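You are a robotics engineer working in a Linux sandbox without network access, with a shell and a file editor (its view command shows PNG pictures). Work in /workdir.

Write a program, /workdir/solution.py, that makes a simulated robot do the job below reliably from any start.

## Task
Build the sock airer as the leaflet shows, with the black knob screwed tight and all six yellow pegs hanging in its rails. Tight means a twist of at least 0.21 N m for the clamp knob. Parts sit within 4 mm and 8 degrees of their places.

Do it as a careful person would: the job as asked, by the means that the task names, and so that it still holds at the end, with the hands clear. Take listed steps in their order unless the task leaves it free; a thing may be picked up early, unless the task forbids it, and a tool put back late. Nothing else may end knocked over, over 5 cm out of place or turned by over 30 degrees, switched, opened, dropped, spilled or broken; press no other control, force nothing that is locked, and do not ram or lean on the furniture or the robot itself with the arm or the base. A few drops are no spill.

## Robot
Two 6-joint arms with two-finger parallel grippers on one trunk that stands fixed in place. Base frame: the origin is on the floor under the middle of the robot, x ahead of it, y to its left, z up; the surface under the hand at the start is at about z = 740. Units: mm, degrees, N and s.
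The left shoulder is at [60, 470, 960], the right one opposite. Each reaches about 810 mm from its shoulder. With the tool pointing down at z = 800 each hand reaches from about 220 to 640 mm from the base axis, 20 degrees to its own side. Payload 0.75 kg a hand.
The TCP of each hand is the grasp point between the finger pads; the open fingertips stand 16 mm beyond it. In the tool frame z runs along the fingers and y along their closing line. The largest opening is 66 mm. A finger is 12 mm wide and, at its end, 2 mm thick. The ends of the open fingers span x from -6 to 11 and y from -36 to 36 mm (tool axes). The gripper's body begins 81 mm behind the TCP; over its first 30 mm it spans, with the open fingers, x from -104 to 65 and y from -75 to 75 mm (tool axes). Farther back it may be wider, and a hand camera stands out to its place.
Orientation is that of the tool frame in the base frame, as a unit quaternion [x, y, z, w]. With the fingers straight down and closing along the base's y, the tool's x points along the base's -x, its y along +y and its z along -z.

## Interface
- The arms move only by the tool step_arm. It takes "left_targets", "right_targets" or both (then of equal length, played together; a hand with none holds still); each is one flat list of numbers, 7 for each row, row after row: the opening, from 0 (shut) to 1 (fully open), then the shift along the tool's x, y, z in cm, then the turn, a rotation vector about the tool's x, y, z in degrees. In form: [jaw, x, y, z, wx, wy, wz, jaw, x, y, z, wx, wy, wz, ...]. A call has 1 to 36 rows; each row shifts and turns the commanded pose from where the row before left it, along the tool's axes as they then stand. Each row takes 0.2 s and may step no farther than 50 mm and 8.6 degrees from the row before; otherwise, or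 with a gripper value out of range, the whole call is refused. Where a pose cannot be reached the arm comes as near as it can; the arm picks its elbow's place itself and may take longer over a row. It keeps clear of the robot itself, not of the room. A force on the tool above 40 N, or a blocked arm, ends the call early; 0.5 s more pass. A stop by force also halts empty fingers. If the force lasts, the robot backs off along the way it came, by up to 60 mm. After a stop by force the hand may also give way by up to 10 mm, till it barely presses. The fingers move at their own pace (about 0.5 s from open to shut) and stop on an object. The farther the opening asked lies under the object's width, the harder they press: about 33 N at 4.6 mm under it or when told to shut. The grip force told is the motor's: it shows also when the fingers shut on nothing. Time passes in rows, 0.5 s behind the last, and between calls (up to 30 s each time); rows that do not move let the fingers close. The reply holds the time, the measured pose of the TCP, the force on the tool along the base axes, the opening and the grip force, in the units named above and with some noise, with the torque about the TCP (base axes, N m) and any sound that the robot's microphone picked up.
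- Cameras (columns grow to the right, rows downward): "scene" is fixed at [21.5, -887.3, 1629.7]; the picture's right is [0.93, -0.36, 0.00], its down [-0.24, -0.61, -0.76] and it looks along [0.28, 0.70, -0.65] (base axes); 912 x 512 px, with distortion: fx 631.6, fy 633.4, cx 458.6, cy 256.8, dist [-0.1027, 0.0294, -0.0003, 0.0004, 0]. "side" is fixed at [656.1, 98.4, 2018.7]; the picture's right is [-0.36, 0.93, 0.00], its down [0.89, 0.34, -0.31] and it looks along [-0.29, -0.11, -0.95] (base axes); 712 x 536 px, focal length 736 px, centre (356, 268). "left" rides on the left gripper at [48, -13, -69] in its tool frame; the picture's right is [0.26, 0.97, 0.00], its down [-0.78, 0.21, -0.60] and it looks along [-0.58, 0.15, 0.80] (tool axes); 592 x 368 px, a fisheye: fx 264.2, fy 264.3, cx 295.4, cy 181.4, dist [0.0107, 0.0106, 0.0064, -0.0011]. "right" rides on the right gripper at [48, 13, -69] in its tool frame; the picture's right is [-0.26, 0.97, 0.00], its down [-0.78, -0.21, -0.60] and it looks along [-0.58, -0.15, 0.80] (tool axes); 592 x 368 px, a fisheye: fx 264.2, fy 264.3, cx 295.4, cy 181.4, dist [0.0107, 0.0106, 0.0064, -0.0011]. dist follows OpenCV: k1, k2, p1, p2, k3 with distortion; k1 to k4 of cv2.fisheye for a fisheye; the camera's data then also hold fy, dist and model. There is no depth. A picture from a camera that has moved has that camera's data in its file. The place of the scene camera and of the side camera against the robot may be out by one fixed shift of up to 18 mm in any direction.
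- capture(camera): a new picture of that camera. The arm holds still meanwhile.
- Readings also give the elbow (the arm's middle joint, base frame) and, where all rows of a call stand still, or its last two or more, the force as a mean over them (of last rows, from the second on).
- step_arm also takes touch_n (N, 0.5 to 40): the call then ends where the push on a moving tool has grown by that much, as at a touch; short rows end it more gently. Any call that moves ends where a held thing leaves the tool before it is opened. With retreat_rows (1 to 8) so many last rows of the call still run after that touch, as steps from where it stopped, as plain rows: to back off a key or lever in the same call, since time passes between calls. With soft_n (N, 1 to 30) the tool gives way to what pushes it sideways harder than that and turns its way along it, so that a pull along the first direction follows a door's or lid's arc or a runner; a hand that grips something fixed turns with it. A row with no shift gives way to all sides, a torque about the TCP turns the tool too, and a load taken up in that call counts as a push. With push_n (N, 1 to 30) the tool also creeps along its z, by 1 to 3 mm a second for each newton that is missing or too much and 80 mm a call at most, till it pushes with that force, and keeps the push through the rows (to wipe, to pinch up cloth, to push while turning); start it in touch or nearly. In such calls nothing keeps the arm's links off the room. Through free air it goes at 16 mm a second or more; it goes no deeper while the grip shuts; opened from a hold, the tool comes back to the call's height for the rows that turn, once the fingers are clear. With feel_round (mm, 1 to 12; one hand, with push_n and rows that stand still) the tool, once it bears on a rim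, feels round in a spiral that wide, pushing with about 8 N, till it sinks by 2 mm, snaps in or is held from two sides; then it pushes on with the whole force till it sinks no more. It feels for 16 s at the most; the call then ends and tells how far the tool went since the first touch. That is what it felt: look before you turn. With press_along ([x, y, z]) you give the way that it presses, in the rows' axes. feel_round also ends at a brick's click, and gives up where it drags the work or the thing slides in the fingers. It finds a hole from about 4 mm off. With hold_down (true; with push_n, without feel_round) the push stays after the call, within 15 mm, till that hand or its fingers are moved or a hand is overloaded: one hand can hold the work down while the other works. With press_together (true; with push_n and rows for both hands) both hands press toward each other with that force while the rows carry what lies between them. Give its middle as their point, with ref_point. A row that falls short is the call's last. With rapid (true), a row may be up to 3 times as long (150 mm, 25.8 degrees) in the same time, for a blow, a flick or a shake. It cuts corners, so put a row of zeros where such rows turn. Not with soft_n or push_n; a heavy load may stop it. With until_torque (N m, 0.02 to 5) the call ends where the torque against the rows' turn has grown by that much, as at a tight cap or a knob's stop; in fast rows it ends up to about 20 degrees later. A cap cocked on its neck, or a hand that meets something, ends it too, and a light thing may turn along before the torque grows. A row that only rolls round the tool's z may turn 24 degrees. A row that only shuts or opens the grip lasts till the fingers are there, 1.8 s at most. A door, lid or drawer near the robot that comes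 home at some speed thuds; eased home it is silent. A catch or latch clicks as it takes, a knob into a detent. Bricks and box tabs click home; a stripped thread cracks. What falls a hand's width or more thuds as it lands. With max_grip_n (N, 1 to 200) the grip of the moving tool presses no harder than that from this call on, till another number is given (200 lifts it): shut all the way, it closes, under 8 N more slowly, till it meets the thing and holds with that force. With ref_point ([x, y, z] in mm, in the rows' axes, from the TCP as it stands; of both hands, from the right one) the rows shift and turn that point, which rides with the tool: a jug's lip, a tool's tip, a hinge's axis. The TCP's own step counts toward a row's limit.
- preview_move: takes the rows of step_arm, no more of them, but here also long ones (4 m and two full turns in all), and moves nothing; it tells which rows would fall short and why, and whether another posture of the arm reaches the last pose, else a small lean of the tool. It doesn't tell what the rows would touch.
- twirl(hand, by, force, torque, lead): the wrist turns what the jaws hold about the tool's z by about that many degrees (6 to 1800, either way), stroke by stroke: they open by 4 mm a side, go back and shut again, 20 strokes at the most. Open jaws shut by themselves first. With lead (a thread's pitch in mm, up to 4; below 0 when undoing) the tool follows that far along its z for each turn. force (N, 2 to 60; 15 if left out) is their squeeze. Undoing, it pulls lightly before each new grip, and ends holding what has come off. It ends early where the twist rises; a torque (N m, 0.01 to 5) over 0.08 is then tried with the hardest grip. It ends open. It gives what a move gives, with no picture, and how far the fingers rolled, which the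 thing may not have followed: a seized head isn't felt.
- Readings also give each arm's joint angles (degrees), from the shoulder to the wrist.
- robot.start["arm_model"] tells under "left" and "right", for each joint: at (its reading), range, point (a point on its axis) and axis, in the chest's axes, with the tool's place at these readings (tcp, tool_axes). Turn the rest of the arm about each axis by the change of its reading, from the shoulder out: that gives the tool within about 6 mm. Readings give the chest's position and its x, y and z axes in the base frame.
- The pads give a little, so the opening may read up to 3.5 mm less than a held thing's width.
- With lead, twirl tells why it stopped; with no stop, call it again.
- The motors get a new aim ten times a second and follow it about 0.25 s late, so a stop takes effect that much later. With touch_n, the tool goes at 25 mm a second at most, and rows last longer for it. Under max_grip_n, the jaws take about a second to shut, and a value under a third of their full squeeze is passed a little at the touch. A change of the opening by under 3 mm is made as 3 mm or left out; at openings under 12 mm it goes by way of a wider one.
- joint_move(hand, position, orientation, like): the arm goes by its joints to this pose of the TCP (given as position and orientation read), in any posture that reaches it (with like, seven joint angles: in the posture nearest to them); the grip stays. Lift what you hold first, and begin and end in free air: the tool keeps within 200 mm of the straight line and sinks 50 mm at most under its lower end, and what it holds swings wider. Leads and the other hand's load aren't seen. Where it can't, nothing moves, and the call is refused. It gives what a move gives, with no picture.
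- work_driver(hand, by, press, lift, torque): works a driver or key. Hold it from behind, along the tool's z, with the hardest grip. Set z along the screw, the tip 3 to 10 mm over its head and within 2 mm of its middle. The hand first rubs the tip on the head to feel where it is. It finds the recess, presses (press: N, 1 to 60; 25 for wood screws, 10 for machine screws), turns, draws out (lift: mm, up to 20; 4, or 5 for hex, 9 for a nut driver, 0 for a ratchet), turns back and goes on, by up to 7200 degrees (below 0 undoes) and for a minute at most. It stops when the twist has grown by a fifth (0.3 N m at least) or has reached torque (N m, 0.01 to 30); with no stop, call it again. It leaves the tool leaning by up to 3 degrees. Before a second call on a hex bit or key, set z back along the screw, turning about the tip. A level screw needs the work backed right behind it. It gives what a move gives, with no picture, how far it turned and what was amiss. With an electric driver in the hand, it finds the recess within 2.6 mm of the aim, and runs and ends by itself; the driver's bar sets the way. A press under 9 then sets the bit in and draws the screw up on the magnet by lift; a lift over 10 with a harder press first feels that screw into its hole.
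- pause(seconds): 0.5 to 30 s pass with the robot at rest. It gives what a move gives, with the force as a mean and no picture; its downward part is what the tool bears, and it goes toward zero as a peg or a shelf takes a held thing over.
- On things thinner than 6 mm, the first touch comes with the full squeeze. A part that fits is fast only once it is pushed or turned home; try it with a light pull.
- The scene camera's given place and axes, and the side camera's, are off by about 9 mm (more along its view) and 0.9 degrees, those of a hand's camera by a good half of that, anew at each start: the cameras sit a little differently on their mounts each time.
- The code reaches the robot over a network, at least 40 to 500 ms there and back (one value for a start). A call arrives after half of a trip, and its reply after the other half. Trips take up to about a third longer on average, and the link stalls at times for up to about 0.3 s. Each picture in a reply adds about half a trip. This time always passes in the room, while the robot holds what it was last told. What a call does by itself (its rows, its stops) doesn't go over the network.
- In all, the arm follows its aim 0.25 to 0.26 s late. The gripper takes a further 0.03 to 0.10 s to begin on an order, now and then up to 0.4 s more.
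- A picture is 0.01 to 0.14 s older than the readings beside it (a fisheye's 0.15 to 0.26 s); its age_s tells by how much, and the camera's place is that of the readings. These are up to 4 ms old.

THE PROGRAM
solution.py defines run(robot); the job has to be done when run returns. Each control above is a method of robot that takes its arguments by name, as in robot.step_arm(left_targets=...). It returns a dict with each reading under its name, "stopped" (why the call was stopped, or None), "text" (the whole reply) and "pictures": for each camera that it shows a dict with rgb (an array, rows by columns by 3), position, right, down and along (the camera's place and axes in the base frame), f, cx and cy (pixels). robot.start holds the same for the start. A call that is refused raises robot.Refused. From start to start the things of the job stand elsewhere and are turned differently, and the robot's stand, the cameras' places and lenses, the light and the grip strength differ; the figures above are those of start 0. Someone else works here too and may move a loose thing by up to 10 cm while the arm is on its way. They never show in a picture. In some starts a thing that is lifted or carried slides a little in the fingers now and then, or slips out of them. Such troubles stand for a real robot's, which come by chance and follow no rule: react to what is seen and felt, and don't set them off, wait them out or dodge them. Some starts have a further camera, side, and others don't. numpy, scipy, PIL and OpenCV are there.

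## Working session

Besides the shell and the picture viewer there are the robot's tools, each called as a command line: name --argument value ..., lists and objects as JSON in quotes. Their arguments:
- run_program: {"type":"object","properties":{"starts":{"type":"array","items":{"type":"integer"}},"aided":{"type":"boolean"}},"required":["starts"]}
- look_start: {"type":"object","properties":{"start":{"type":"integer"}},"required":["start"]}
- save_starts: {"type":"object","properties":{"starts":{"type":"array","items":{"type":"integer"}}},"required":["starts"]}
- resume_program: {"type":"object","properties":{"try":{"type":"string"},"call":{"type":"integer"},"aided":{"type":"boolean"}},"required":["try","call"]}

Start 0 reads:
time: 0.0
left_position: [325.7, 139.5, 989.9]
left_orientation: [0.001, 1.0, 0.004, -0.004]
left_ft_force: [0.2, 0.2, -0.7]
left_torque: [-0.01, 0.03, -0.01]
left_width: 66.1
left_grip_force: 0.1
left_joint angles: [51.2, 14.0, 0.0, 85.0, 0.1, 81.7, 51.0]
left_elbow: [142.0, 369.1, 1237.0]
right_position: [320.3, -151.8, 1026.8]
right_orientation: [-0.001, 1.0, -0.004, -0.004]
right_ft_force: [0.6, -0.8, -0.4]
right_torque: [0.02, 0.01, 0.0]
right_width: 66.1
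right_grip_force: 0.1
right_joint angles: [50.7, 10.6, 0.0, 82.7, 0.0, 87.3, 50.6]
right_elbow: [132.1, -381.9, 1244.0]
chest position: [-0.1, -0.0, 960.0]
chest axes: [[1.0, 0.0, 0.0], [0.0, 1.0, 0.0], [0.0, 0.0, 1.0]]
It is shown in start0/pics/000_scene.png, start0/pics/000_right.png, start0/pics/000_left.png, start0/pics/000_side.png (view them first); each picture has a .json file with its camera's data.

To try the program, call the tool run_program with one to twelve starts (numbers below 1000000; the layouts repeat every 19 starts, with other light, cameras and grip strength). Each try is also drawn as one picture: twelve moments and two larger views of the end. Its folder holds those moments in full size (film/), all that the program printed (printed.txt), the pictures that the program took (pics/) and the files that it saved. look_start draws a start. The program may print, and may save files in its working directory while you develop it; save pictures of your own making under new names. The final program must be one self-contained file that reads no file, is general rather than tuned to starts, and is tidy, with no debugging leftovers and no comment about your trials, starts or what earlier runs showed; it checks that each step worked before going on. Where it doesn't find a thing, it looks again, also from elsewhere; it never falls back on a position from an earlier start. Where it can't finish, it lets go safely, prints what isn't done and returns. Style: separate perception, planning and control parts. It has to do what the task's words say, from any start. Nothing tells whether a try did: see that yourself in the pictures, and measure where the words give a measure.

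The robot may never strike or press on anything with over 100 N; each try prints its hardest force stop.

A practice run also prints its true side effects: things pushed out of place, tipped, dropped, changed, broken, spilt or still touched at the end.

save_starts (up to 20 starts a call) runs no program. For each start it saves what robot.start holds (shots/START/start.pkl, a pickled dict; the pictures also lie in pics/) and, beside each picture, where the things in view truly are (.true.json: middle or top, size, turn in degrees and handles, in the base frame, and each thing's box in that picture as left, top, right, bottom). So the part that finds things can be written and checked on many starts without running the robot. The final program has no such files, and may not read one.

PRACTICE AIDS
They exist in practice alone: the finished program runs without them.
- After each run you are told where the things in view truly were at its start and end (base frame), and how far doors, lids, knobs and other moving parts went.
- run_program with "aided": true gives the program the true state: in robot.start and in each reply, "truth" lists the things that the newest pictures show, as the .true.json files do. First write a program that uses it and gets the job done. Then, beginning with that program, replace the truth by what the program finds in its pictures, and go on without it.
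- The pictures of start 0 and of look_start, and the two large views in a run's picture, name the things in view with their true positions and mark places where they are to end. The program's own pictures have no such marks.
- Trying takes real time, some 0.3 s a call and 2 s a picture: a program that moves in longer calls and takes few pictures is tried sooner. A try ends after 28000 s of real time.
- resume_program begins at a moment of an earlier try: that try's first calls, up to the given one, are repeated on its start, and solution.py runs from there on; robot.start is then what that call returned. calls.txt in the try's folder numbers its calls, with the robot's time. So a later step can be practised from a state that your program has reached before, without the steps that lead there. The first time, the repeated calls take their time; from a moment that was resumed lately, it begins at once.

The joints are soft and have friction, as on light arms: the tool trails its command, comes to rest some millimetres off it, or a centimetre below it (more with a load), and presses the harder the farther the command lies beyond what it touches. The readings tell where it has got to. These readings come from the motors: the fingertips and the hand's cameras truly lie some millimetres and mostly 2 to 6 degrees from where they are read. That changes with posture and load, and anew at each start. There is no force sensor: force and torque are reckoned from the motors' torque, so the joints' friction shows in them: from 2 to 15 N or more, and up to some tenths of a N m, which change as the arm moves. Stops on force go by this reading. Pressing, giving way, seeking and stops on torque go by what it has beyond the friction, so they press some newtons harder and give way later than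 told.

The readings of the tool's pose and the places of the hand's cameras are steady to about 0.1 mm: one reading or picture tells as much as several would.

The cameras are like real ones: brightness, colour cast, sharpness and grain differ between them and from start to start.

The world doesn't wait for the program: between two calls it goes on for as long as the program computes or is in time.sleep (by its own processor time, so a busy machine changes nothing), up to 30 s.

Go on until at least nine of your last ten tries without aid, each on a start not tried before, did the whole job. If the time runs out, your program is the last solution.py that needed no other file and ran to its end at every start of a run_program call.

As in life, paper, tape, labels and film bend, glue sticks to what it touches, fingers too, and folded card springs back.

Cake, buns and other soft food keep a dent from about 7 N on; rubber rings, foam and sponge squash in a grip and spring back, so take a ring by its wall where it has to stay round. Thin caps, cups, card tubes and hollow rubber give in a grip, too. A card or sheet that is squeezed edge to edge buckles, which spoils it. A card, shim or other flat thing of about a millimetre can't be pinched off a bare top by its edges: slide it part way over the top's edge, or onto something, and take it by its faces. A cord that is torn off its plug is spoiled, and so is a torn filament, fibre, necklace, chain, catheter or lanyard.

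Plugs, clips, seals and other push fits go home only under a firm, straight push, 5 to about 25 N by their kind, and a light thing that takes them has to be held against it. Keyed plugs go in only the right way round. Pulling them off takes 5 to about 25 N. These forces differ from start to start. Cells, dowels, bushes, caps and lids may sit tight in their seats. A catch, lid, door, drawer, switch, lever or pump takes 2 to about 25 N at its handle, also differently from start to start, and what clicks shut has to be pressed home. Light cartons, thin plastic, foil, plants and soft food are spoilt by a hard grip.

```bash
cd /workdir; ls -laR . | head -50; cat start0/pics/*.json; nproc; free -g; python3 -c "import cv2, scipy, numpy; print(cv2.__version__, scipy.__version__, numpy.__version__)"; pip list 2>/dev/null
```

```text
.:
total 16
drwxr-xr-x  4 agent agent 4096 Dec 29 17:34 .
drwxr-xr-x 22 root  root  4096 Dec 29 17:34 ..
drwxr-xr-x  2 agent agent 4096 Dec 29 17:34 pics
drwxr-xr-x  3 agent agent 4096 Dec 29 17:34 start0

./pics:
total 8
drwxr-xr-x 2 agent agent 4096 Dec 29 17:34 .
drwxr-xr-x 4 agent agent 4096 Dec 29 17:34 ..

./start0:
total 12
drwxr-xr-x 3 agent agent 4096 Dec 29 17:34 .
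drwxr-xr-x 4 agent agent 4096 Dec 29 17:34 ..
drwxr-xr-x 2 agent agent 4096 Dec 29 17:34 pics

./start0/pics:
total 1828
drwxr-xr-x 2 agent agent   4096 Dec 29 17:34 .
drwxr-xr-x 3 agent agent   4096 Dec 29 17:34 ..
-rw-r--r-- 1 agent agent    271 Jan  1  1970 000_left.json
-rw-r--r-- 1 agent agent 282142 Jan  1  1970 000_left.png
-rw-r--r-- 1 agent agent    274 Jan  1  1970 000_right.json
-rw-r--r-- 1 agent agent 322522 Jan  1  1970 000_right.png
-rw-r--r-- 1 agent agent    275 Jan  1  1970 000_scene.json
-rw-r--r-- 1 agent agent 726651 Jan  1  1970 000_scene.png
-rw-r--r-- 1 agent agent    192 Jan  1  1970 000_side.json
-rw-r--r-- 1 agent agent 510606 Jan  1  1970 000_side.png
{"position": [277.9, 125.8, 1059.3], "right": [-0.2542, 0.9671, 0.0117], "down": [0.7804, 0.1979, 0.5932], "along": [0.5714, 0.1599, -0.805], "f": 264.2, "cx": 295.4, "cy": 181.4, "fy": 264.3, "dist": [0.0107, 0.0106, 0.0064, -0.0011], "model": "fisheye", "age_s": 0.224}{"position": [272.0, -138.3, 1095.6], "right": [0.2547, 0.967, -0.0083], "down": [0.7795, -0.2001, 0.5936], "along": [0.5723, -0.1576, -0.8047], "f": 264.2, "cx": 295.4, "cy": 181.4, "fy": 264.3, "dist": [0.0107, 0.0106, 0.0064, -0.0011], "model": "fisheye", "age_s": 0.191}{"position": [21.5, -887.3, 1629.7], "right": [0.9312, -0.3646, 0.0], "down": [-0.2383, -0.6087, -0.7567], "along": [0.2759, 0.7046, -0.6537], "f": 631.6, "cx": 458.6, "cy": 256.8, "fy": 633.4, "dist": [-0.1027, 0.0294, -0.0003, 0.0004, 0], "model": "radial", "age_s": 0.093}{"position": [656.1, 98.4, 2018.7], "right": [-0.3629, 0.9318, 0.0], "down": [0.8861, 0.345, -0.3095], "along": [-0.2884, -0.1123, -0.9509], "f": 736.3, "cx": 356.0, "cy": 268.0, "age_s": 0.1}2
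               total        used        free      shared  buff/cache   available
Mem:               3           0           3           0           0           3
Swap:              0           0           0
4.12.0 1.16.1 2.3.5
```

View /workdir/start0/pics/000_scene.png

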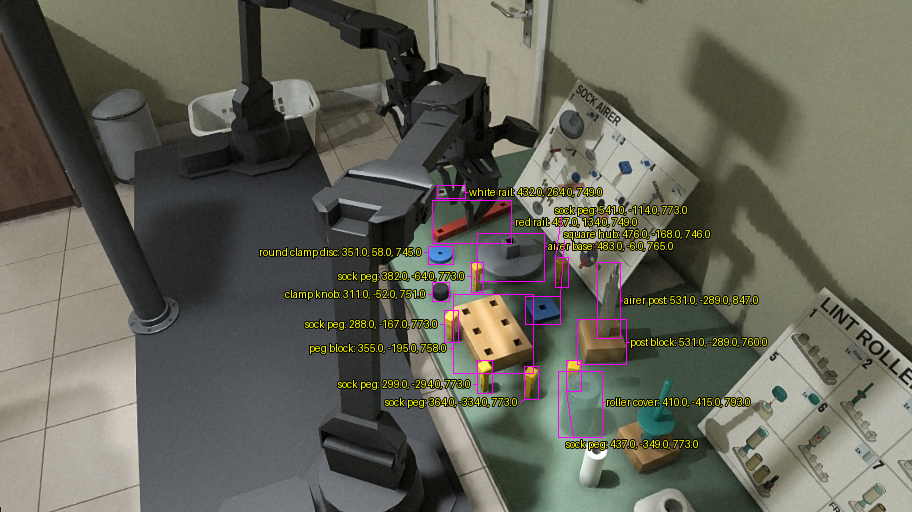

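View /workdir/start0/pics/000_right.png

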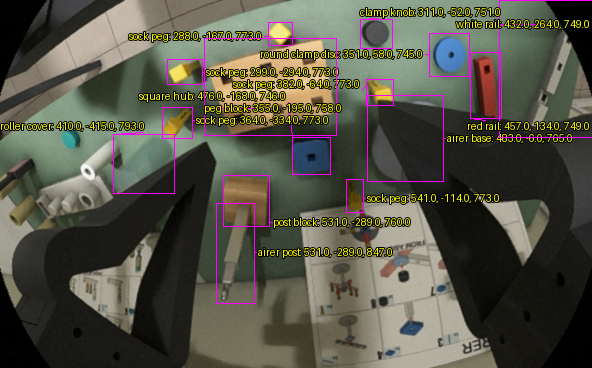

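View /workdir/start0/pics/000_left.png

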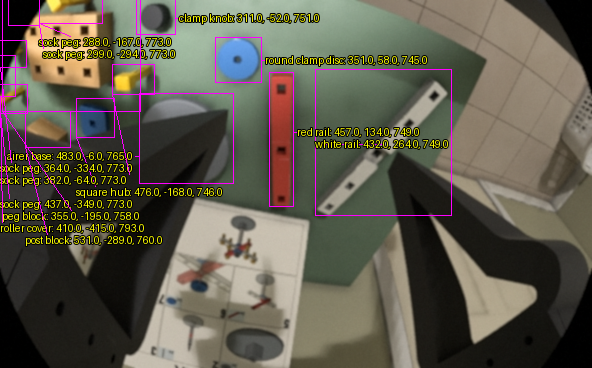

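View /workdir/start0/pics/000_side.png

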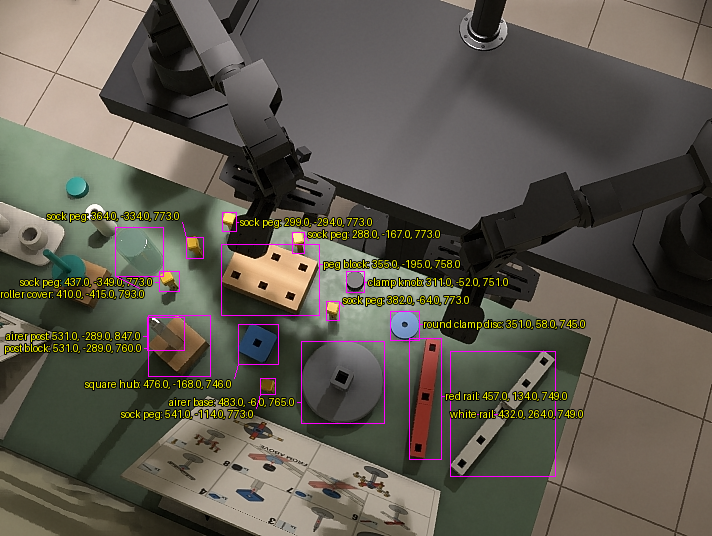

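save_starts --starts '[0,1,2,3,4,5,6,7,8,9,10,11,12,13,14,15,16,17,18]'

```text
shots/0: start.pkl, pics/000_scene.true.json, pics/000_right.true.json, pics/000_left.true.json, pics/000_side.true.json
shots/1: start.pkl, pics/000_scene.true.json, pics/000_right.true.json, pics/000_left.true.json, pics/000_side.true.json
shots/2: start.pkl, pics/000_scene.true.json, pics/000_right.true.json, pics/000_left.true.json, pics/000_side.true.json
shots/3: start.pkl, pics/000_scene.true.json, pics/000_right.true.json, pics/000_left.true.json, pics/000_side.true.json
shots/4: start.pkl, pics/000_scene.true.json, pics/000_right.true.json, pics/000_left.true.json, pics/000_side.true.json
shots/5: start.pkl, pics/000_scene.true.json, pics/000_right.true.json, pics/000_left.true.json, pics/000_side.true.json
shots/6: start.pkl, pics/000_scene.true.json, pics/000_right.true.json, pics/000_left.true.json, pics/000_side.true.json
shots/7: start.pkl, pics/000_scene.true.json, pics/000_right.true.json, pics/000_left.true.json, pics/000_side.true.json
shots/8: start.pkl, pics/000_scene.true.json, pics/000_right.true.json, pics/000_left.true.json, pics/000_side.true.json
shots/9: start.pkl, pics/000_scene.true.json, pics/000_right.true.json, pics/000_left.true.json, pics/000_side.true.json
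shots/10: start.pkl, pics/000_scene.true.json, pics/000_right.true.json, pics/000_left.true.json, pics/000_side.true.json
shots/11: start.pkl, pics/000_scene.true.json, pics/000_right.true.json, pics/000_left.true.json, pics/000_side.true.json
shots/12: start.pkl, pics/000_scene.true.json, pics/000_right.true.json, pics/000_left.true.json, pics/000_side.true.json
shots/13: start.pkl, pics/000_scene.true.json, pics/000_right.true.json, pics/000_left.true.json, pics/000_side.true.json
shots/14: start.pkl, pics/000_scene.true.json, pics/000_right.true.json, pics/000_left.true.json, pics/000_side.true.json
shots/15: start.pkl, pics/000_scene.true.json, pics/000_right.true.json, pics/000_left.true.json, pics/000_side.true.json
shots/16: start.pkl, pics/000_scene.true.json, pics/000_right.true.json, pics/000_left.true.json, pics/000_side.true.json
shots/17: start.pkl, pics/000_scene.true.json, pics/000_right.true.json, pics/000_left.true.json, pics/000_side.true.json
shots/18: start.pkl, pics/000_scene.true.json, pics/000_right.true.json, pics/000_left.true.json, pics/000_side.true.json
```

```bash
cd /workdir; ls -la shots/0 shots/0/pics; cat shots/0/pics/000_side.true.json; echo; python3 -c "
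import pickle
d=pickle.load(open('shots/0/start.pkl','rb'))
for k,v in d.items():
    if k=='pictures':
        for c,p in v.items():
            print(c,{a:(b if a!='rgb' else b.shape) for a,b in p.items()})
    else: print(k,':',v)
"; python3 --version; which gcc g++ cc; python3 -c "help('modules')" 2>/dev/null | tail -80
```

```text
shots/0:
total 3780
drwxr-xr-x  3 agent agent    4096 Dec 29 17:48 .
drwxr-xr-x 21 agent agent    4096 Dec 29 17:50 ..
drwxr-xr-x  2 agent agent    4096 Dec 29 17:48 pics
-rw-r--r--  1 agent agent 3858193 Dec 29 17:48 start.pkl

shots/0/pics:
total 1824
drwxr-xr-x 2 agent agent   4096 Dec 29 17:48 .
drwxr-xr-x 3 agent agent   4096 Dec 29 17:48 ..
-rw-r--r-- 1 agent agent    271 Jan  1  1970 000_left.json
-rw-r--r-- 1 agent agent 266670 Jan  1  1970 000_left.png
-rw-r--r-- 1 agent agent   2647 Jan  1  1970 000_left.true.json
-rw-r--r-- 1 agent agent    274 Jan  1  1970 000_right.json
-rw-r--r-- 1 agent agent 309895 Jan  1  1970 000_right.png
-rw-r--r-- 1 agent agent   2694 Jan  1  1970 000_right.true.json
-rw-r--r-- 1 agent agent    275 Jan  1  1970 000_scene.json
-rw-r--r-- 1 agent agent 737023 Jan  1  1970 000_scene.png
-rw-r--r-- 1 agent agent   2737 Jan  1  1970 000_scene.true.json
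-rw-r--r-- 1 agent agent    192 Jan  1  1970 000_side.json
-rw-r--r-- 1 agent agent 505110 Jan  1  1970 000_side.png
-rw-r--r-- 1 agent agent   2737 Jan  1  1970 000_side.true.json
{"time_s": 0.0, "things": [{"name": "airer base", "centre": [483.0, -6.0, 765.0], "size": [140.0, 140.0, 50.0], "yaw": -94.0, "tilt": 0, "foot_top_z": [740.0, 790.0], "box": [301, 341, 384, 423]}, {"name": "airer post", "centre": [531.0, -289.0, 847.0], "size": [18.0, 18.0, 202.0], "yaw": -109.0, "tilt": 0, "foot_top_z": [746.0, 948.0], "box": [147, 317, 184, 350]}, {"name": "square hub", "centre": [476.0, -168.0, 746.0], "size": [54.0, 54.0, 12.0], "yaw": -4.0, "tilt": 0, "foot_top_z": [740.0, 752.0], "box": [238, 324, 278, 364]}, {"name": "white rail", "centre": [432.0, 264.0, 749.0], "size": [254.0, 25.0, 18.0], "yaw": 161.0, "tilt": 0, "foot_top_z": [740.0, 758.0], "box": [450, 351, 555, 476]}, {"name": "red rail", "centre": [457.0, 134.0, 749.0], "size": [200.0, 25.0, 18.0], "yaw": 12.0, "tilt": 0, "foot_top_z": [740.0, 758.0], "box": [409, 338, 441, 459]}, {"name": "sock peg", "centre": [541.0, -114.0, 773.0], "size": [20.0, 18.0, 66.0], "yaw": -82.0, "tilt": 0, "foot_top_z": [740.0, 806.0], "box": [260, 378, 275, 394]}, {"name": "sock peg", "centre": [288.0, -167.0, 773.0], "size": [20.0, 18.0, 66.0], "yaw": -146.0, "tilt": 0, "foot_top_z": [740.0, 806.0], "box": [292, 232, 304, 253]}, {"name": "sock peg", "centre": [299.0, -294.0, 773.0], "size": [20.0, 18.0, 66.0], "yaw": -83.0, "tilt": 0, "foot_top_z": [740.0, 806.0], "box": [222, 212, 236, 231]}, {"name": "sock peg", "centre": [364.0, -334.0, 773.0], "size": [20.0, 18.0, 66.0], "yaw": 34.0, "tilt": 0, "foot_top_z": [740.0, 806.0], "box": [186, 237, 203, 258]}, {"name": "sock peg", "centre": [382.0, -64.0, 773.0], "size": [20.0, 18.0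, 66.0], "yaw": -85.0, "tilt": 0, "foot_top_z": [740.0, 806.0], "box": [326, 301, 339, 320]}, {"name": "sock peg", "centre": [437.0, -349.0, 773.0], "size": [20.0, 18.0, 66.0], "yaw": 142.0, "tilt": 0, "foot_top_z": [740.0, 806.0], "box": [159, 271, 179, 291]}, {"name": "round clamp disc", "centre": [351.0, 58.0, 745.0], "size": [50.0, 50.0, 10.0], "yaw": 87.0, "tilt": 0, "foot_top_z": [740.0, 750.0], "box": [390, 311, 419, 340]}, {"name": "clamp knob", "centre": [311.0, -52.0, 751.0], "size": [32.0, 32.0, 22.0], "yaw": -94.0, "tilt": 0, "foot_top_z": [740.0, 762.0], "box": [346, 271, 364, 292]}, {"name": "peg block", "centre": [355.0, -195.0, 758.0], "size": [144.0, 96.0, 36.0], "yaw": -90.0, "tilt": 0, "foot_top_z": [740.0, 776.0], "box": [221, 244, 319, 315]}, {"name": "roller cover", "centre": [410.0, -415.0, 793.0], "size": [55.0, 55.0, 106.0], "yaw": 90.0, "tilt": 0, "foot_top_z": [740.0, 846.0], "box": [115, 227, 163, 276]}, {"name": "post block", "centre": [531.0, -289.0, 760.0], "size": [70.0, 70.0, 40.0], "yaw": -109.0, "tilt": 0, "foot_top_z": [740.0, 780.0], "box": [148, 315, 210, 376]}]}
stopped : None
text : time: 0.0
left_position: [325.7, 139.5, 989.9]
left_orientation: [0.001, 1.0, 0.004, -0.004]
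left_ft_force: [0.2, 0.2, -0.7]
left_torque: [-0.01, 0.03, -0.01]
left_width: 66.1
left_grip_force: 0.1
left_joint angles: [51.2, 14.0, 0.0, 85.0, 0.1, 81.7, 51.0]
left_elbow: [142.0, 369.1, 1237.0]
right_position: [320.3, -151.8, 1026.8]
right_orientation: [-0.001, 1.0, -0.004, -0.004]
right_ft_force: [0.6, -0.8, -0.4]
right_torque: [0.02, 0.01, 0.0]
right_width: 66.1
right_grip_force: 0.1
right_joint angles: [50.7, 10.6, 0.0, 82.7, 0.0, 87.3, 50.6]
right_elbow: [132.1, -381.9, 1244.0]
chest position: [-0.1, -0.0, 960.0]
chest axes: [[1.0, 0.0, 0.0], [0.0, 1.0, 0.0], [0.0, 0.0, 1.0]]
time : 0.0
left_position : [325.7, 139.5, 989.9]
left_orientation : [0.001, 1.0, 0.004, -0.004]
left_ft_force : [0.2, 0.2, -0.7]
left_torque : [-0.01, 0.03, -0.01]
left_width : 66.1
left_grip_force : 0.1
left_joint angles : [51.2, 14.0, 0.0, 85.0, 0.1, 81.7, 51.0]
left_elbow : [142.0, 369.1, 1237.0]
right_position : [320.3, -151.8, 1026.8]
right_orientation : [-0.001, 1.0, -0.004, -0.004]
right_ft_force : [0.6, -0.8, -0.4]
right_torque : [0.02, 0.01, 0.0]
right_width : 66.1
right_grip_force : 0.1
right_joint angles : [50.7, 10.6, 0.0, 82.7, 0.0, 87.3, 50.6]
right_elbow : [132.1, -381.9, 1244.0]
chest position : [-0.1, -0.0, 960.0]
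chest axes : [[1.0, 0.0, 0.0], [0.0, 1.0, 0.0], [0.0, 0.0, 1.0]]
scene {'position': array([  21.5, -887.3, 1629.7]), 'right': array([ 0.9312, -0.3646,  0.    ]), 'down': array([-0.2383, -0.6087, -0.7567]), 'along': array([ 0.2759,  0.7046, -0.6537]), 'f': 631.6, 'cx': 458.6, 'cy': 256.8, 'fy': 633.4, 'dist': array([-0.1027,  0.0294, -0.0003,  0.0004,  0.    ]), 'model': 'radial', 'age_s': 0.093, 'rgb': (512, 912, 3)}
right {'position': array([ 272. , -138.3, 1095.6]), 'right': array([ 0.2547,  0.967 , -0.0083]), 'down': array([ 0.7795, -0.2001,  0.5936]), 'along': array([ 0.5723, -0.1576, -0.8047]), 'f': 264.2, 'cx': 295.4, 'cy': 181.4, 'fy': 264.3, 'dist': array([ 0.0107,  0.0106,  0.0064, -0.0011]), 'model': 'fisheye', 'age_s': 0.191, 'rgb': (368, 592, 3)}
left {'position': array([ 277.9,  125.8, 1059.3]), 'right': array([-0.2542,  0.9671,  0.0117]), 'down': array([0.7804, 0.1979, 0.5932]), 'along': array([ 0.5714,  0.1599, -0.805 ]), 'f': 264.2, 'cx': 295.4, 'cy': 181.4, 'fy': 264.3, 'dist': array([ 0.0107,  0.0106,  0.0064, -0.0011]), 'model': 'fisheye', 'age_s': 0.224, 'rgb': (368, 592, 3)}
side {'position': array([ 656.1,   98.4, 2018.7]), 'right': array([-0.3629,  0.9318,  0.    ]), 'down': array([ 0.8861,  0.345 , -0.3095]), 'along': array([-0.2884, -0.1123, -0.9509]), 'f': 736.3, 'cx': 356.0, 'cy': 268.0, 'age_s': 0.1, 'rgb': (536, 712, 3)}
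arm_model : {'left': {'at': [51.18, 13.97, 0.0, 85.04, 0.07, 81.7, 51.02], 'range': [[-175.0, 175.0], [-104.0, 70.0], [0.0, 0.0], [2.0, 178.0], [-175.0, 175.0], [-105.0, 126.0], [-175.0, 175.0]], 'point': [[60.0, 470.0, -48.1], [60.0, 470.0, 0.0], [60.0, 470.0, 0.0], [141.6, 368.5, 276.7], [265.5, 214.6, 245.4], [327.4, 137.7, 229.7], [326.5, 138.6, 125.0]], 'axis': [[0.0, 0.0, -1.0], [0.7791, 0.6269, 0.0], [0.0, 0.0, 0.0], [0.7791, 0.6269, 0.0], [-0.6191, 0.7695, 0.1567], [0.779, 0.6271, -0.0013], [0.0088, -0.0089, 0.9999]], 'slides': [False, False, False, False, False, False, False], 'tcp': [325.7, 139.5, 30.0], 'tool_axes': [[-1.0, 0.0017, 0.008], [0.0018, 1.0, 0.0089], [-0.008, 0.0089, -0.9999]]}, 'right': {'at': [50.75, 10.61, 0.0, 82.73, 0.03, 87.29, 50.61], 'range': [[-175.0, 175.0], [-104.0, 70.0], [0.0, 0.0], [2.0, 178.0], [-175.0, 175.0], [-105.0, 126.0], [-175.0, 175.0]], 'point': [[60.0, -470.0, -48.0], [60.0, -470.0, 0.0], [60.0, -470.0, 0.0], [132.0, -381.9, 283.9], [258.3, -227.3, 272.2], [321.5, -150.0, 266.4], [320.7, -150.9, 161.7]], 'axis': [[0.0, 0.0, 1.0], [-0.7744, 0.6327, 0.0], [0.0, 0.0, 0.0], [-0.7744, 0.6327, 0.0], [0.6317, 0.7731, -0.0583], [-0.7744, 0.6328, 0.0005], [-0.0074, -0.0083, -0.9999]], 'slides': [False, False, False, False, False, False, False], 'tcp': [320.1, -151.6, 66.7], 'tool_axes': [[-1.0, -0.0015, 0.0067], [-0.0016, 1.0, -0.0083], [-0.0066, -0.0083, -0.9999]]}}
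Python 3.13.15
__future__          _string             fileinput           resource
__hello__           _strptime           fnmatch             rlcompleter
__phello__          _struct             fractions           robot_link
_abc                _suggestions        fsspec              runpy
_aix_support        _symtable           ftplib              sched
_android_support    _sysconfig          functools           scipy
_apple_support      _sysconfigdata__linux_x86_64-linux-gnu gc                  secrets
_ast                _testbuffer         genericpath         select
_asyncio            _testcapi           getopt              selectors
_bisect             _testclinic         getpass             shelve
_blake2             _testclinic_limited gettext             shlex
_bz2                _testexternalinspection glfw                shutil
_codecs             _testimportmultiple glob                signal
_codecs_cn          _testinternalcapi   graphlib            site
_codecs_hk          _testlimitedcapi    grp                 smtplib
_codecs_iso2022     _testmultiphase     gzip                socket
_codecs_jp          _testsinglephase    hashlib             socketserver
_codecs_kr          _thread             heapq               sqlite3
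_codecs_tw          _threading_local    hmac                sre_compile
_collections        _tokenize           html                sre_constants
_collections_abc    _tracemalloc        http                sre_parse
_colorize           _typing             idlelib             ssl
_compat_pickle      _uuid               imaplib             stat
_compression        _warnings           importlib           statistics
_contextvars        _weakref            importlib_resources string
_csv                _weakrefset         inspect             stringprep
_ctypes             _xxtestfuzz         io                  struct
_ctypes_test        _zoneinfo           ipaddress           subprocess
_curses             abc                 itertools           symtable
_curses_panel       absl                json                sys
_datetime           antigravity         keyword             sysconfig
_dbm                argparse            linecache           syslog
_decimal            array               locale              tabnanny
_elementtree        ast                 logging             tarfile
_functools          asyncio             lzma                tempfile
_gdbm               atexit              mailbox             termios
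_hashlib            base64              marshal             test
_heapq              bdb                 math                textwrap
_imp                binascii            mimetypes           this
_interpchannels     bisect              mmap                threading
_interpqueues       builtins            modulefinder        time
_interpreters       bz2                 mujoco              timeit
_io                 cProfile            multiprocessing     tkinter
_ios_support        calendar            netrc               token
_json               cmath               ntpath              tokenize
_locale             cmd                 nturl2path          tomllib
_lsprof             code                numbers             trace
_lzma               codecs              numpy               traceback
_markupbase         codeop              opcode              tracemalloc
_md5                collections         operator            tty
_multibytecodec     colorsys            optparse            turtle
_multiprocessing    compileall          os                  turtledemo
_opcode             concurrent          pathlib             types
_opcode_metadata    configparser        pdb                 typing
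_operator           contextlib          pickle              typing_extensions
_osx_support        contextvars         pickletools         unicodedata
_pickle             copy                pkgutil             unittest
_posixshmem         copyreg             platform            urllib
_posixsubprocess    csv                 plistlib            uuid
_py_abc             ctypes              poplib              venv
_pydatetime         curses              posix               warnings
_pydecimal          cv2                 posixpath           wave
_pyio               dataclasses         pprint              weakref
_pylong             datetime            profile             webbrowser
_pyrepl             dbm                 pstats              wsgiref
_queue              decimal             pty                 xml
_random             difflib             pwd                 xmlrpc
_sha1               dis                 py_compile          xxlimited
_sha2               doctest             pyclbr              xxlimited_35
_sha3               email               pydoc               xxsubtype
_signal             encodings           pydoc_data          zipapp
_sitebuiltins       ensurepip           pyexpat             zipfile
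_socket             enum                queue               zipimport
_sqlite3            errno               quopri              zipp
_sre                etils               random              zlib
_ssl                faulthandler        re                  zoneinfo

Enter any module name to get more help.  Or, type "modules spam" to search
for modules whose name or summary contain the string "spam".
which: no gcc in (/usr/local/sbin:/usr/local/bin:/usr/sbin:/usr/bin:/sbin:/bin)
which: no g++ in (/usr/local/sbin:/usr/local/bin:/usr/sbin:/usr/bin:/sbin:/bin)
which: no cc in (/usr/local/sbin:/usr/local/bin:/usr/sbin:/usr/bin:/sbin:/bin)
```

```bash
cd /workdir; mkdir -p view; python3 -c "
import cv2, numpy as np
for cam in ['scene','side']:
  for g in range(0,19,6):
    ims=[cv2.imread(f'shots/{s}/pics/000_{cam}.png') for s in range(g,min(g+6,19))]
    while len(ims)<6: ims.append(np.zeros_like(ims[0]))
    h,w=ims[0].shape[:2]
    print([i.shape for i in ims])
    ims=[cv2.resize(i,(w,h)) for i in ims]
    if cam=='scene': m=np.vstack([np.hstack(ims[i:i+2]) for i in (0,2,4)])
    else: m=np.vstack([np.hstack(ims[i:i+3]) for i in (0,3)])
    cv2.imwrite(f'view/{cam}_{g}.png',m)
"
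```

```text
[(512, 912, 3), (512, 912, 3), (512, 912, 3), (512, 912, 3), (512, 912, 3), (512, 912, 3)]
[(512, 912, 3), (512, 912, 3), (512, 912, 3), (512, 912, 3), (512, 912, 3), (512, 912, 3)]
[(512, 912, 3), (512, 912, 3), (512, 912, 3), (512, 912, 3), (512, 912, 3), (512, 912, 3)]
[(512, 912, 3), (512, 912, 3), (512, 912, 3), (512, 912, 3), (512, 912, 3), (512, 912, 3)]
[(536, 712, 3), (536, 712, 3), (536, 712, 3), (536, 712, 3), (536, 712, 3), (536, 712, 3)]
[(536, 712, 3), (536, 712, 3), (536, 712, 3), (536, 712, 3), (536, 712, 3), (536, 712, 3)]
[(536, 712, 3), (536, 712, 3), (536, 712, 3), (536, 712, 3), (536, 712, 3), (536, 712, 3)]
[(536, 712, 3), (536, 712, 3), (536, 712, 3), (536, 712, 3), (536, 712, 3), (536, 712, 3)]
```

View /workdir/view/scene_0.png

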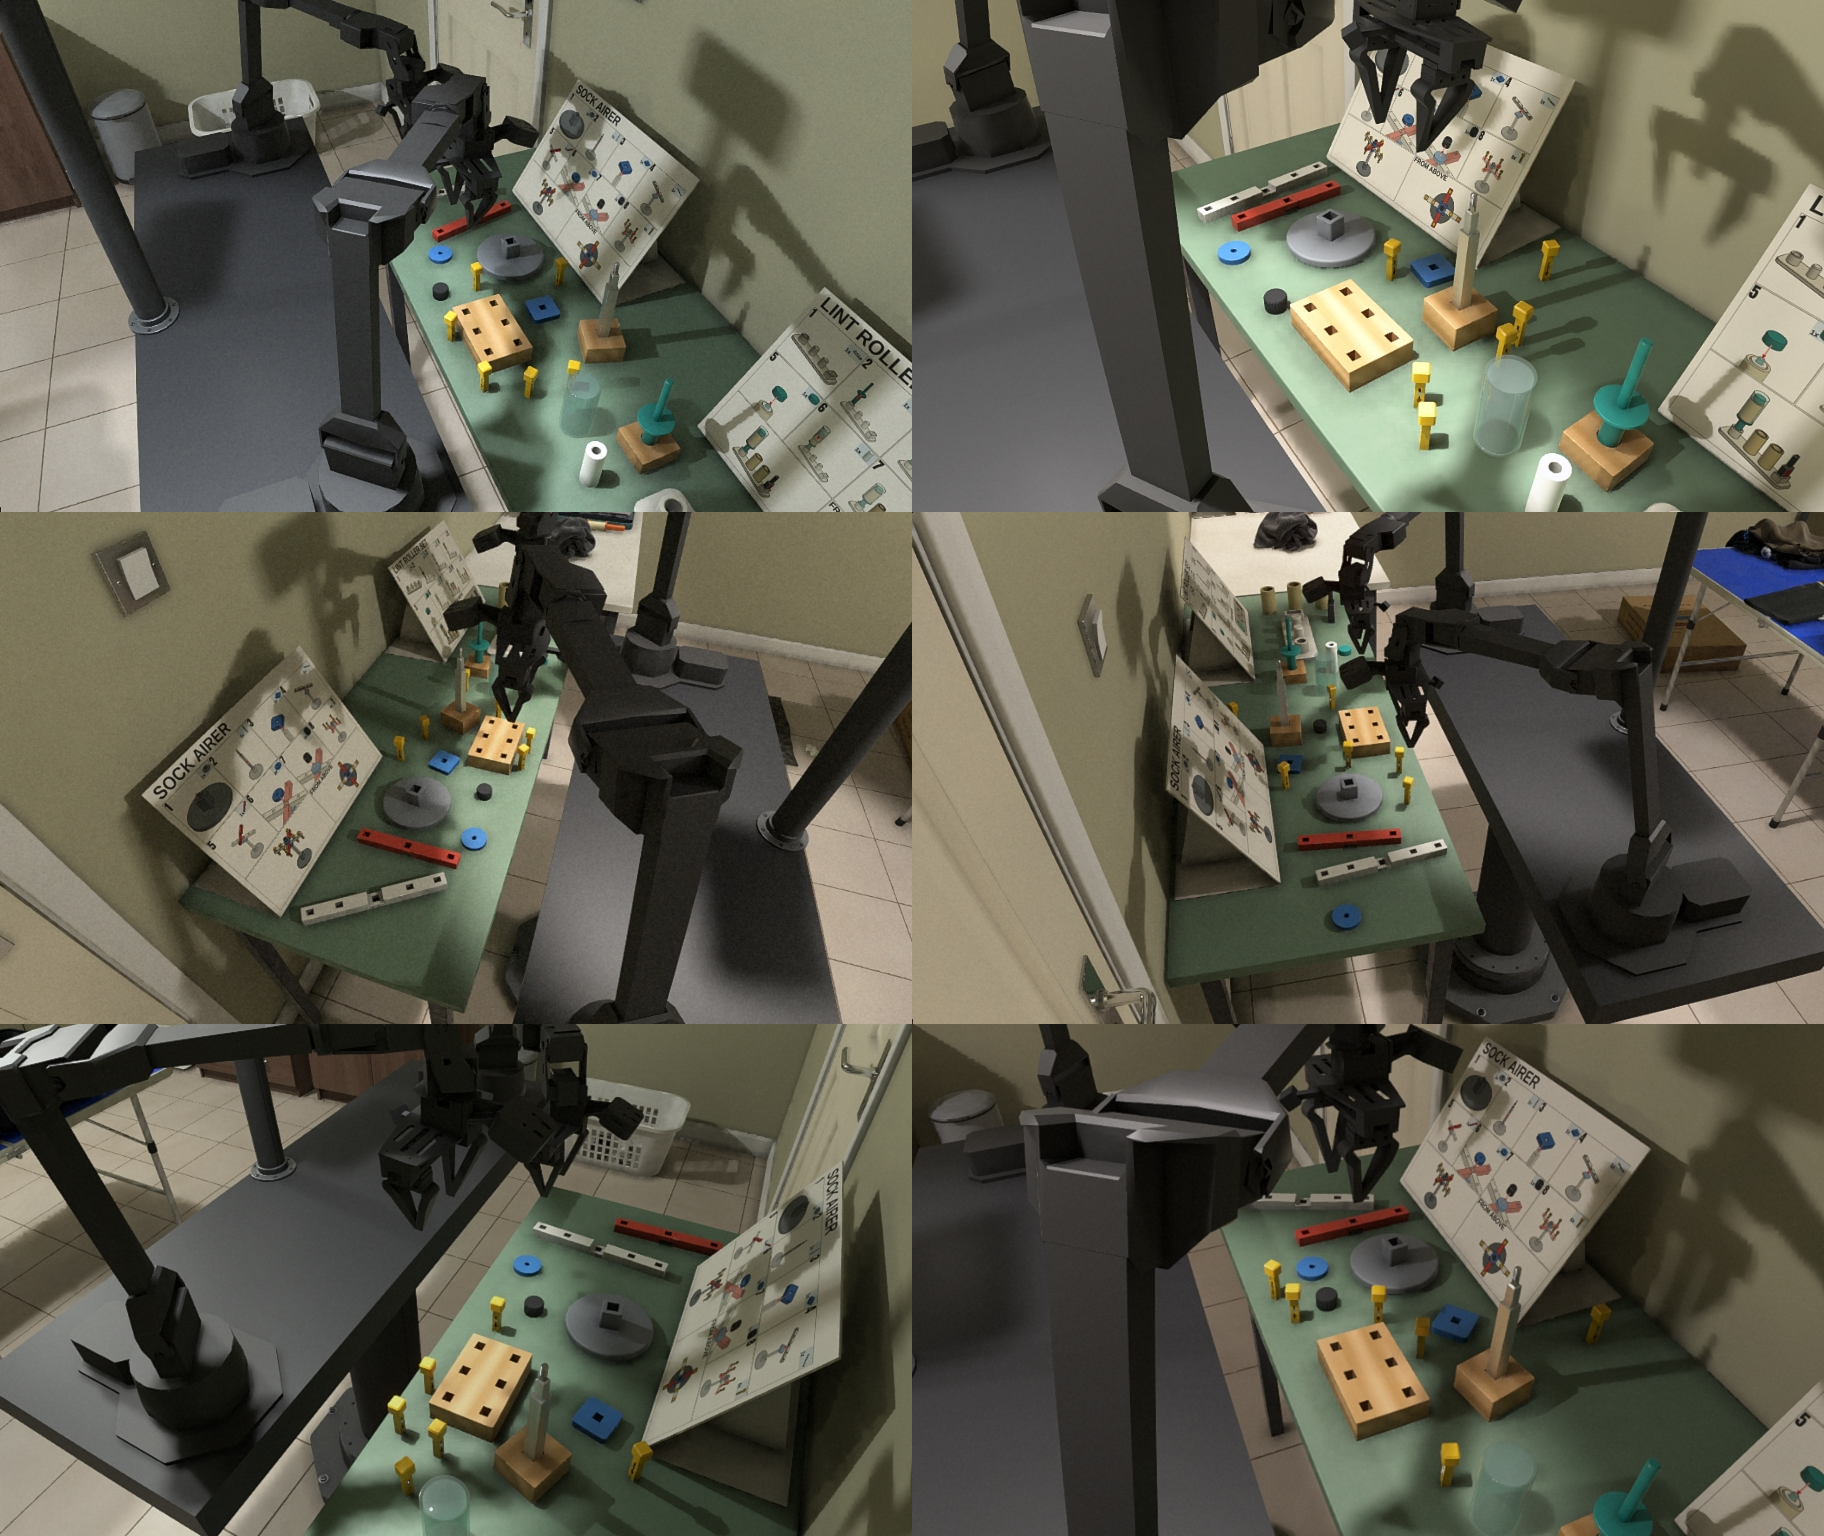

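```bash
cd /workdir; python3 -c "
import json,glob,pickle
for s in range(19):
    T={}
    for f in glob.glob(f'shots/{s}/pics/*.true.json'):
        for t in json.load(open(f))['things']:
            T[(t['name'],tuple(t['centre']))]=t
    d=pickle.load(open(f'shots/{s}/start.pkl','rb'))
    print('---',s, d['left_position'],d['right_position'], d['chest position'], list(d['pictures']))
    print('; '.join(f\"{k[0]} {int(k[1][0])},{int(k[1][1])},{int(k[1][2])} y{int(t['yaw'])}\" for k,t in sorted(T.items())))
"
```

```text
--- 0 [325.7, 139.5, 989.9] [320.3, -151.8, 1026.8] [-0.1, -0.0, 960.0] ['scene', 'right', 'left', 'side']
airer base 483,-6,765 y-94; airer post 531,-289,847 y-109; clamp knob 311,-52,751 y-94; peg block 355,-195,758 y-90; post block 531,-289,760 y-109; red rail 457,134,749 y12; roller cover 410,-415,793 y90; round clamp disc 351,58,745 y87; sock peg 288,-167,773 y-146; sock peg 299,-294,773 y-83; sock peg 364,-334,773 y34; sock peg 382,-64,773 y-85; sock peg 437,-349,773 y142; sock peg 541,-114,773 y-82; square hub 476,-168,746 y-4; white rail 432,264,749 y161
--- 1 [282.7, 65.1, 1053.9] [378.7, -256.8, 1070.7] [-0.0, -0.2, 959.9] ['scene', 'right', 'left', 'side']
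airer base 451,7,765 y104; airer post 491,-252,847 y-93; clamp knob 307,-81,751 y-63; peg block 355,-195,758 y-90; post block 491,-252,760 y-93; red rail 440,130,749 y1; roller cover 410,-415,793 y90; round clamp disc 309,61,745 y69; sock peg 334,-377,773 y53; sock peg 364,-328,773 y141; sock peg 476,-120,773 y-164; sock peg 488,-338,773 y172; sock peg 533,-321,773 y-81; sock peg 663,-248,773 y-23; square hub 535,-145,746 y-98; white rail 430,192,749 y6
--- 2 [277.0, 86.8, 1064.3] [310.2, -171.7, 1085.0] [0.0, 0.1, 960.1] ['scene', 'right', 'left', 'side']
airer base 467,68,765 y174; airer post 465,-212,847 y-110; clamp knob 343,0,751 y-156; peg block 355,-145,758 y-90; post block 465,-212,760 y-110; red rail 440,180,749 y1; roller cover 410,-365,793 y90; round clamp disc 329,118,745 y78; sock peg 284,-161,773 y-93; sock peg 287,-102,773 y61; sock peg 379,-248,773 y-54; sock peg 495,-342,773 y6; sock peg 525,-128,773 y135; sock peg 552,-44,773 y7; square hub 454,-61,746 y78; white rail 453,297,749 y35
--- 3 [334.4, 116.3, 988.7] [361.7, -209.0, 995.4] [0.0, 0.0, 960.0] ['scene', 'right', 'left', 'side']
airer base 426,10,765 y92; airer post 533,-236,847 y-96; clamp knob 451,-247,751 y172; peg block 355,-195,758 y-90; post block 533,-236,760 y-96; red rail 447,131,749 y-6; roller cover 410,-415,793 y90; round clamp disc 486,309,745 y-96; sock peg 303,-55,773 y163; sock peg 310,45,773 y-124; sock peg 408,-331,773 y-72; sock peg 409,-98,773 y165; sock peg 553,-56,773 y38; sock peg 650,-305,773 y-59; square hub 536,-127,746 y165; white rail 397,201,749 y6
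--- 4 [353.0, 19.8, 954.2] [315.1, -275.6, 1075.3] [0.1, 0.1, 960.0] ['scene', 'right', 'left', 'side']
airer base 485,-42,765 y-80; airer post 465,-331,847 y-111; clamp knob 361,-55,751 y44; leaflet 683,-37,873 y-91; peg block 355,-245,758 y-90; red rail 522,232,749 y2; roller cover 410,-465,793 y90; round clamp disc 311,43,745 y89; sock peg 282,-354,773 y87; sock peg 286,-276,773 y-87; sock peg 323,-121,773 y-179; sock peg 337,-429,773 y-112; sock peg 346,-363,773 y85; sock peg 589,-284,773 y137; square hub 520,-223,746 y-104; white rail 413,140,749 y-4
--- 5 [339.8, 243.9, 1025.6] [338.8, -102.5, 1039.8] [0.1, -0.1, 959.9] ['scene', 'right', 'left', 'side']
airer base 484,68,765 y-86; airer post 496,-212,847 y-79; clamp knob 355,24,751 y84; peg block 355,-145,758 y-90; post block 496,-212,760 y-79; red rail 459,186,749 y1; roller cover 410,-365,793 y90; round clamp disc 359,106,745 y98; sock peg 289,66,773 y-58; sock peg 301,7,773 y-23; sock peg 380,-307,773 y68; sock peg 410,-41,773 y-25; sock peg 438,-120,773 y-117; sock peg 675,-187,773 y0; square hub 510,-87,746 y-51; white rail 402,287,749 y158
--- 6 [340.3, 99.4, 1028.2] [320.9, -150.1, 1048.7] [-0.0, 0.0, 960.0] ['scene', 'right', 'left', 'side']
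airer base 482,1,765 y89; airer post 545,-265,847 y-109; clamp knob 352,-90,751 y97; peg block 405,-195,758 y-90; post block 545,-265,760 y-109; red rail 464,301,749 y170; roller cover 460,-415,793 y90; round clamp disc 354,35,745 y-20; sock peg 400,-343,773 y15; sock peg 465,-298,773 y70; sock peg 472,-336,773 y-8; sock peg 484,-152,773 y-28; sock peg 588,48,773 y-74; sock peg 705,-259,773 y-5; square hub 574,-164,746 y109; white rail 447,167,749 y-14
--- 7 [326.0, 138.7, 1052.9] [321.7, -149.3, 1042.9] [0.0, 0.2, 960.2] ['scene', 'right', 'left', 'side']
airer base 461,60,765 y-100; airer post 500,-205,847 y-90; clamp knob 317,185,751 y8; peg block 355,-145,758 y-90; post block 500,-205,760 y-90; red rail 459,178,749 y-1; roller cover 410,-365,793 y90; round clamp disc 326,112,745 y118; sock peg 301,5,773 y48; sock peg 380,-256,773 y54; sock peg 423,-192,773 y134; sock peg 504,-285,773 y179; sock peg 545,-126,773 y109; sock peg 617,-231,773 y-95; square hub 462,-118,746 y70; white rail 412,246,749 y1
--- 8 [427.3, 289.3, 1023.2] [329.0, -130.2, 1005.8] [-0.0, -0.1, 959.9] ['scene', 'right', 'left', 'side']
airer base 511,30,765 y-85; airer post 567,-252,847 y-84; clamp knob 359,27,751 y-122; peg block 383,-157,758 y-98; post block 567,-252,760 y-84; red rail 515,181,749 y-171; roller cover 460,-365,793 y90; round clamp disc 353,108,745 y83; sock peg 351,-74,773 y-16; sock peg 382,200,773 y-38; sock peg 400,-316,773 y-161; sock peg 456,-264,773 y-26; sock peg 476,-167,773 y136; sock peg 493,-76,773 y102; square hub 560,-107,746 y46; white rail 451,277,749 y-11
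--- 9 [323.7, 143.1, 1014.7] [373.2, -188.1, 987.7] [-0.0, 0.1, 960.2] ['scene', 'right', 'left', 'side']
airer base 433,49,765 y-99; airer post 475,-222,847 y-83; clamp knob 393,-85,751 y119; peg block 305,-145,758 y-90; post block 475,-223,760 y-83; red rail 363,159,749 y1; roller cover 360,-365,793 y90; round clamp disc 304,-26,745 y-175; sock peg 317,116,773 y173; sock peg 355,-286,773 y-166; sock peg 370,-247,773 y12; sock peg 397,-186,773 y36; sock peg 417,-141,773 y169; sock peg 570,-288,773 y167; square hub 484,-81,746 y-74; white rail 359,294,749 y-35
--- 10 [342.4, 89.9, 1004.3] [398.7, -278.1, 1065.1] [-0.0, 0.1, 960.0] ['scene', 'right', 'left', 'side']
airer base 508,-53,765 y-171; airer post 555,-277,847 y-88; clamp knob 375,-113,751 y148; peg block 405,-245,758 y-90; post block 555,-277,760 y-88; red rail 474,96,749 y-3; roller cover 460,-465,793 y90; round clamp disc 353,-19,745 y-178; sock peg 360,-386,773 y10; sock peg 409,-363,773 y26; sock peg 482,-184,748 y149; sock peg 506,-184,773 y21; sock peg 616,-199,773 y110; sock peg 623,-335,773 y51; square hub 542,-373,746 y-123; white rail 534,197,749 y166
--- 11 [268.1, 112.2, 1072.4] [337.9, -107.3, 1025.6] [0.1, 0.1, 960.0] ['scene', 'right', 'left', 'side']
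airer base 450,113,765 y-96; airer post 499,-129,847 y-96; clamp knob 476,-262,751 y-50; peg block 355,-95,758 y-90; post block 499,-129,760 y-96; red rail 435,226,749 y2; roller cover 410,-315,793 y90; round clamp disc 309,84,745 y90; sock peg 279,-134,773 y111; sock peg 294,20,773 y150; sock peg 428,-23,773 y51; sock peg 488,-208,773 y-53; sock peg 584,-162,773 y101; sock peg 585,-255,773 y-114; square hub 504,-27,746 y-4; white rail 417,310,749 y-15
--- 12 [274.9, 92.9, 1068.2] [325.1, -140.8, 1001.7] [0.0, -0.1, 959.9] ['scene', 'right', 'left', 'side']
airer base 475,20,765 y3; airer post 464,-225,847 y-86; clamp knob 303,96,751 y-79; peg block 355,-145,758 y-90; post block 464,-225,760 y-86; red rail 440,180,749 y1; roller cover 410,-365,793 y90; round clamp disc 368,333,745 y-145; sock peg 357,54,773 y-136; sock peg 436,-87,773 y-159; sock peg 477,-332,773 y-155; sock peg 517,124,773 y-113; sock peg 555,-85,773 y-173; sock peg 665,-257,773 y-78; square hub 495,-95,746 y-86; white rail 412,237,749 y7
--- 13 [268.7, 109.4, 1072.9] [331.9, -124.0, 1052.7] [0.0, 0.0, 960.1] ['scene', 'right', 'left', 'side']
airer base 471,-1,765 y-6; airer post 509,-287,847 y-86; clamp knob 321,-53,751 y-93; peg block 338,-178,758 y-88; post block 509,-287,760 y-86; red rail 448,123,749 y-11; roller cover 410,-415,793 y90; round clamp disc 326,14,745 y-136; sock peg 281,-178,773 y112; sock peg 348,188,773 y-114; sock peg 424,-230,773 y59; sock peg 474,-218,773 y175; sock peg 548,-208,773 y-164; sock peg 590,-284,773 y51; square hub 491,-147,746 y7; white rail 469,274,749 y171
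--- 14 [417.3, 303.3, 993.7] [351.6, -34.9, 953.6] [0.1, -0.0, 960.0] ['scene', 'right', 'left', 'side']
airer base 453,125,765 y-91; airer post 470,-135,847 y-87; clamp knob 494,237,751 y-105; peg block 355,-45,758 y-90; post block 470,-135,760 y-87; red rail 460,425,749 y-34; roller cover 410,-265,793 y90; round clamp disc 326,213,745 y80; sock peg 288,94,773 y100; sock peg 289,-40,773 y-14; sock peg 441,9,773 y-21; sock peg 469,-208,773 y-51; sock peg 556,80,773 y-47; sock peg 609,-95,773 y14; square hub 517,-26,746 y-111; white rail 434,312,749 y172
--- 15 [342.9, 89.9, 1043.0] [348.3, -231.9, 1015.6] [0.0, 0.1, 959.8] ['scene', 'right', 'left', 'side']
airer base 496,-45,765 y-90; airer post 618,-320,847 y-79; clamp knob 358,-33,751 y-61; peg block 405,-245,758 y-90; post block 618,-320,760 y-79; red rail 539,245,749 y5; roller cover 460,-465,793 y90; round clamp disc 573,84,745 y-114; sock peg 372,-128,773 y130; sock peg 377,-372,773 y144; sock peg 453,-387,773 y-121; sock peg 495,-345,773 y-149; sock peg 562,-155,773 y93; sock peg 603,-116,773 y48; square hub 520,-220,746 y145; white rail 490,150,749 y1
--- 16 [332.5, 121.8, 990.6] [369.8, -195.0, 1015.8] [0.0, -0.1, 960.0] ['scene', 'right', 'left', 'side']
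airer base 440,13,765 y-92; airer post 494,-265,847 y-95; clamp knob 550,7,751 y-23; peg block 355,-195,758 y-90; post block 494,-265,760 y-95; red rail 409,117,749 y0; roller cover 410,-415,793 y90; round clamp disc 316,-1,745 y-67; sock peg 287,-62,773 y-105; sock peg 299,-193,773 y67; sock peg 368,-340,773 y-174; sock peg 422,-303,773 y-86; sock peg 428,-260,773 y-72; sock peg 581,-287,773 y75; square hub 457,-147,746 y-6; white rail 418,239,749 y-32
--- 17 [389.8, 149.4, 978.3] [328.3, -132.2, 1014.3] [-0.0, -0.0, 959.9] ['scene', 'right', 'left', 'side']
airer base 472,13,765 y-87; airer post 502,-247,847 y-93; clamp knob 324,1,751 y-28; leaflet 685,-5,873 y-92; peg block 355,-195,758 y-90; post block 502,-247,760 y-93; red rail 443,115,749 y0; round clamp disc 439,276,745 y80; sock peg 292,-85,773 y-116; sock peg 304,94,773 y-53; sock peg 327,-310,773 y73; sock peg 389,-329,773 y-64; sock peg 454,-111,773 y62; sock peg 472,-367,773 y-1; square hub 521,-143,746 y52; white rail 413,180,749 y3
--- 18 [284.3, 58.4, 1062.4] [308.6, -173.3, 1059.2] [0.0, -0.0, 960.0] ['scene', 'right', 'left', 'side']
airer base 474,-18,765 y-75; airer post 502,-286,847 y-118; clamp knob 329,-67,751 y75; peg block 355,-245,758 y-90; post block 502,-286,760 y-118; red rail 380,237,749 y25; roller cover 410,-465,793 y90; round clamp disc 332,6,745 y-29; sock peg 291,103,773 y167; sock peg 336,-145,773 y-8; sock peg 350,-380,773 y83; sock peg 423,-248,773 y8; sock peg 463,-408,773 y179; sock peg 512,-403,773 y2; square hub 478,-174,746 y3; white rail 459,146,749 y-3
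```

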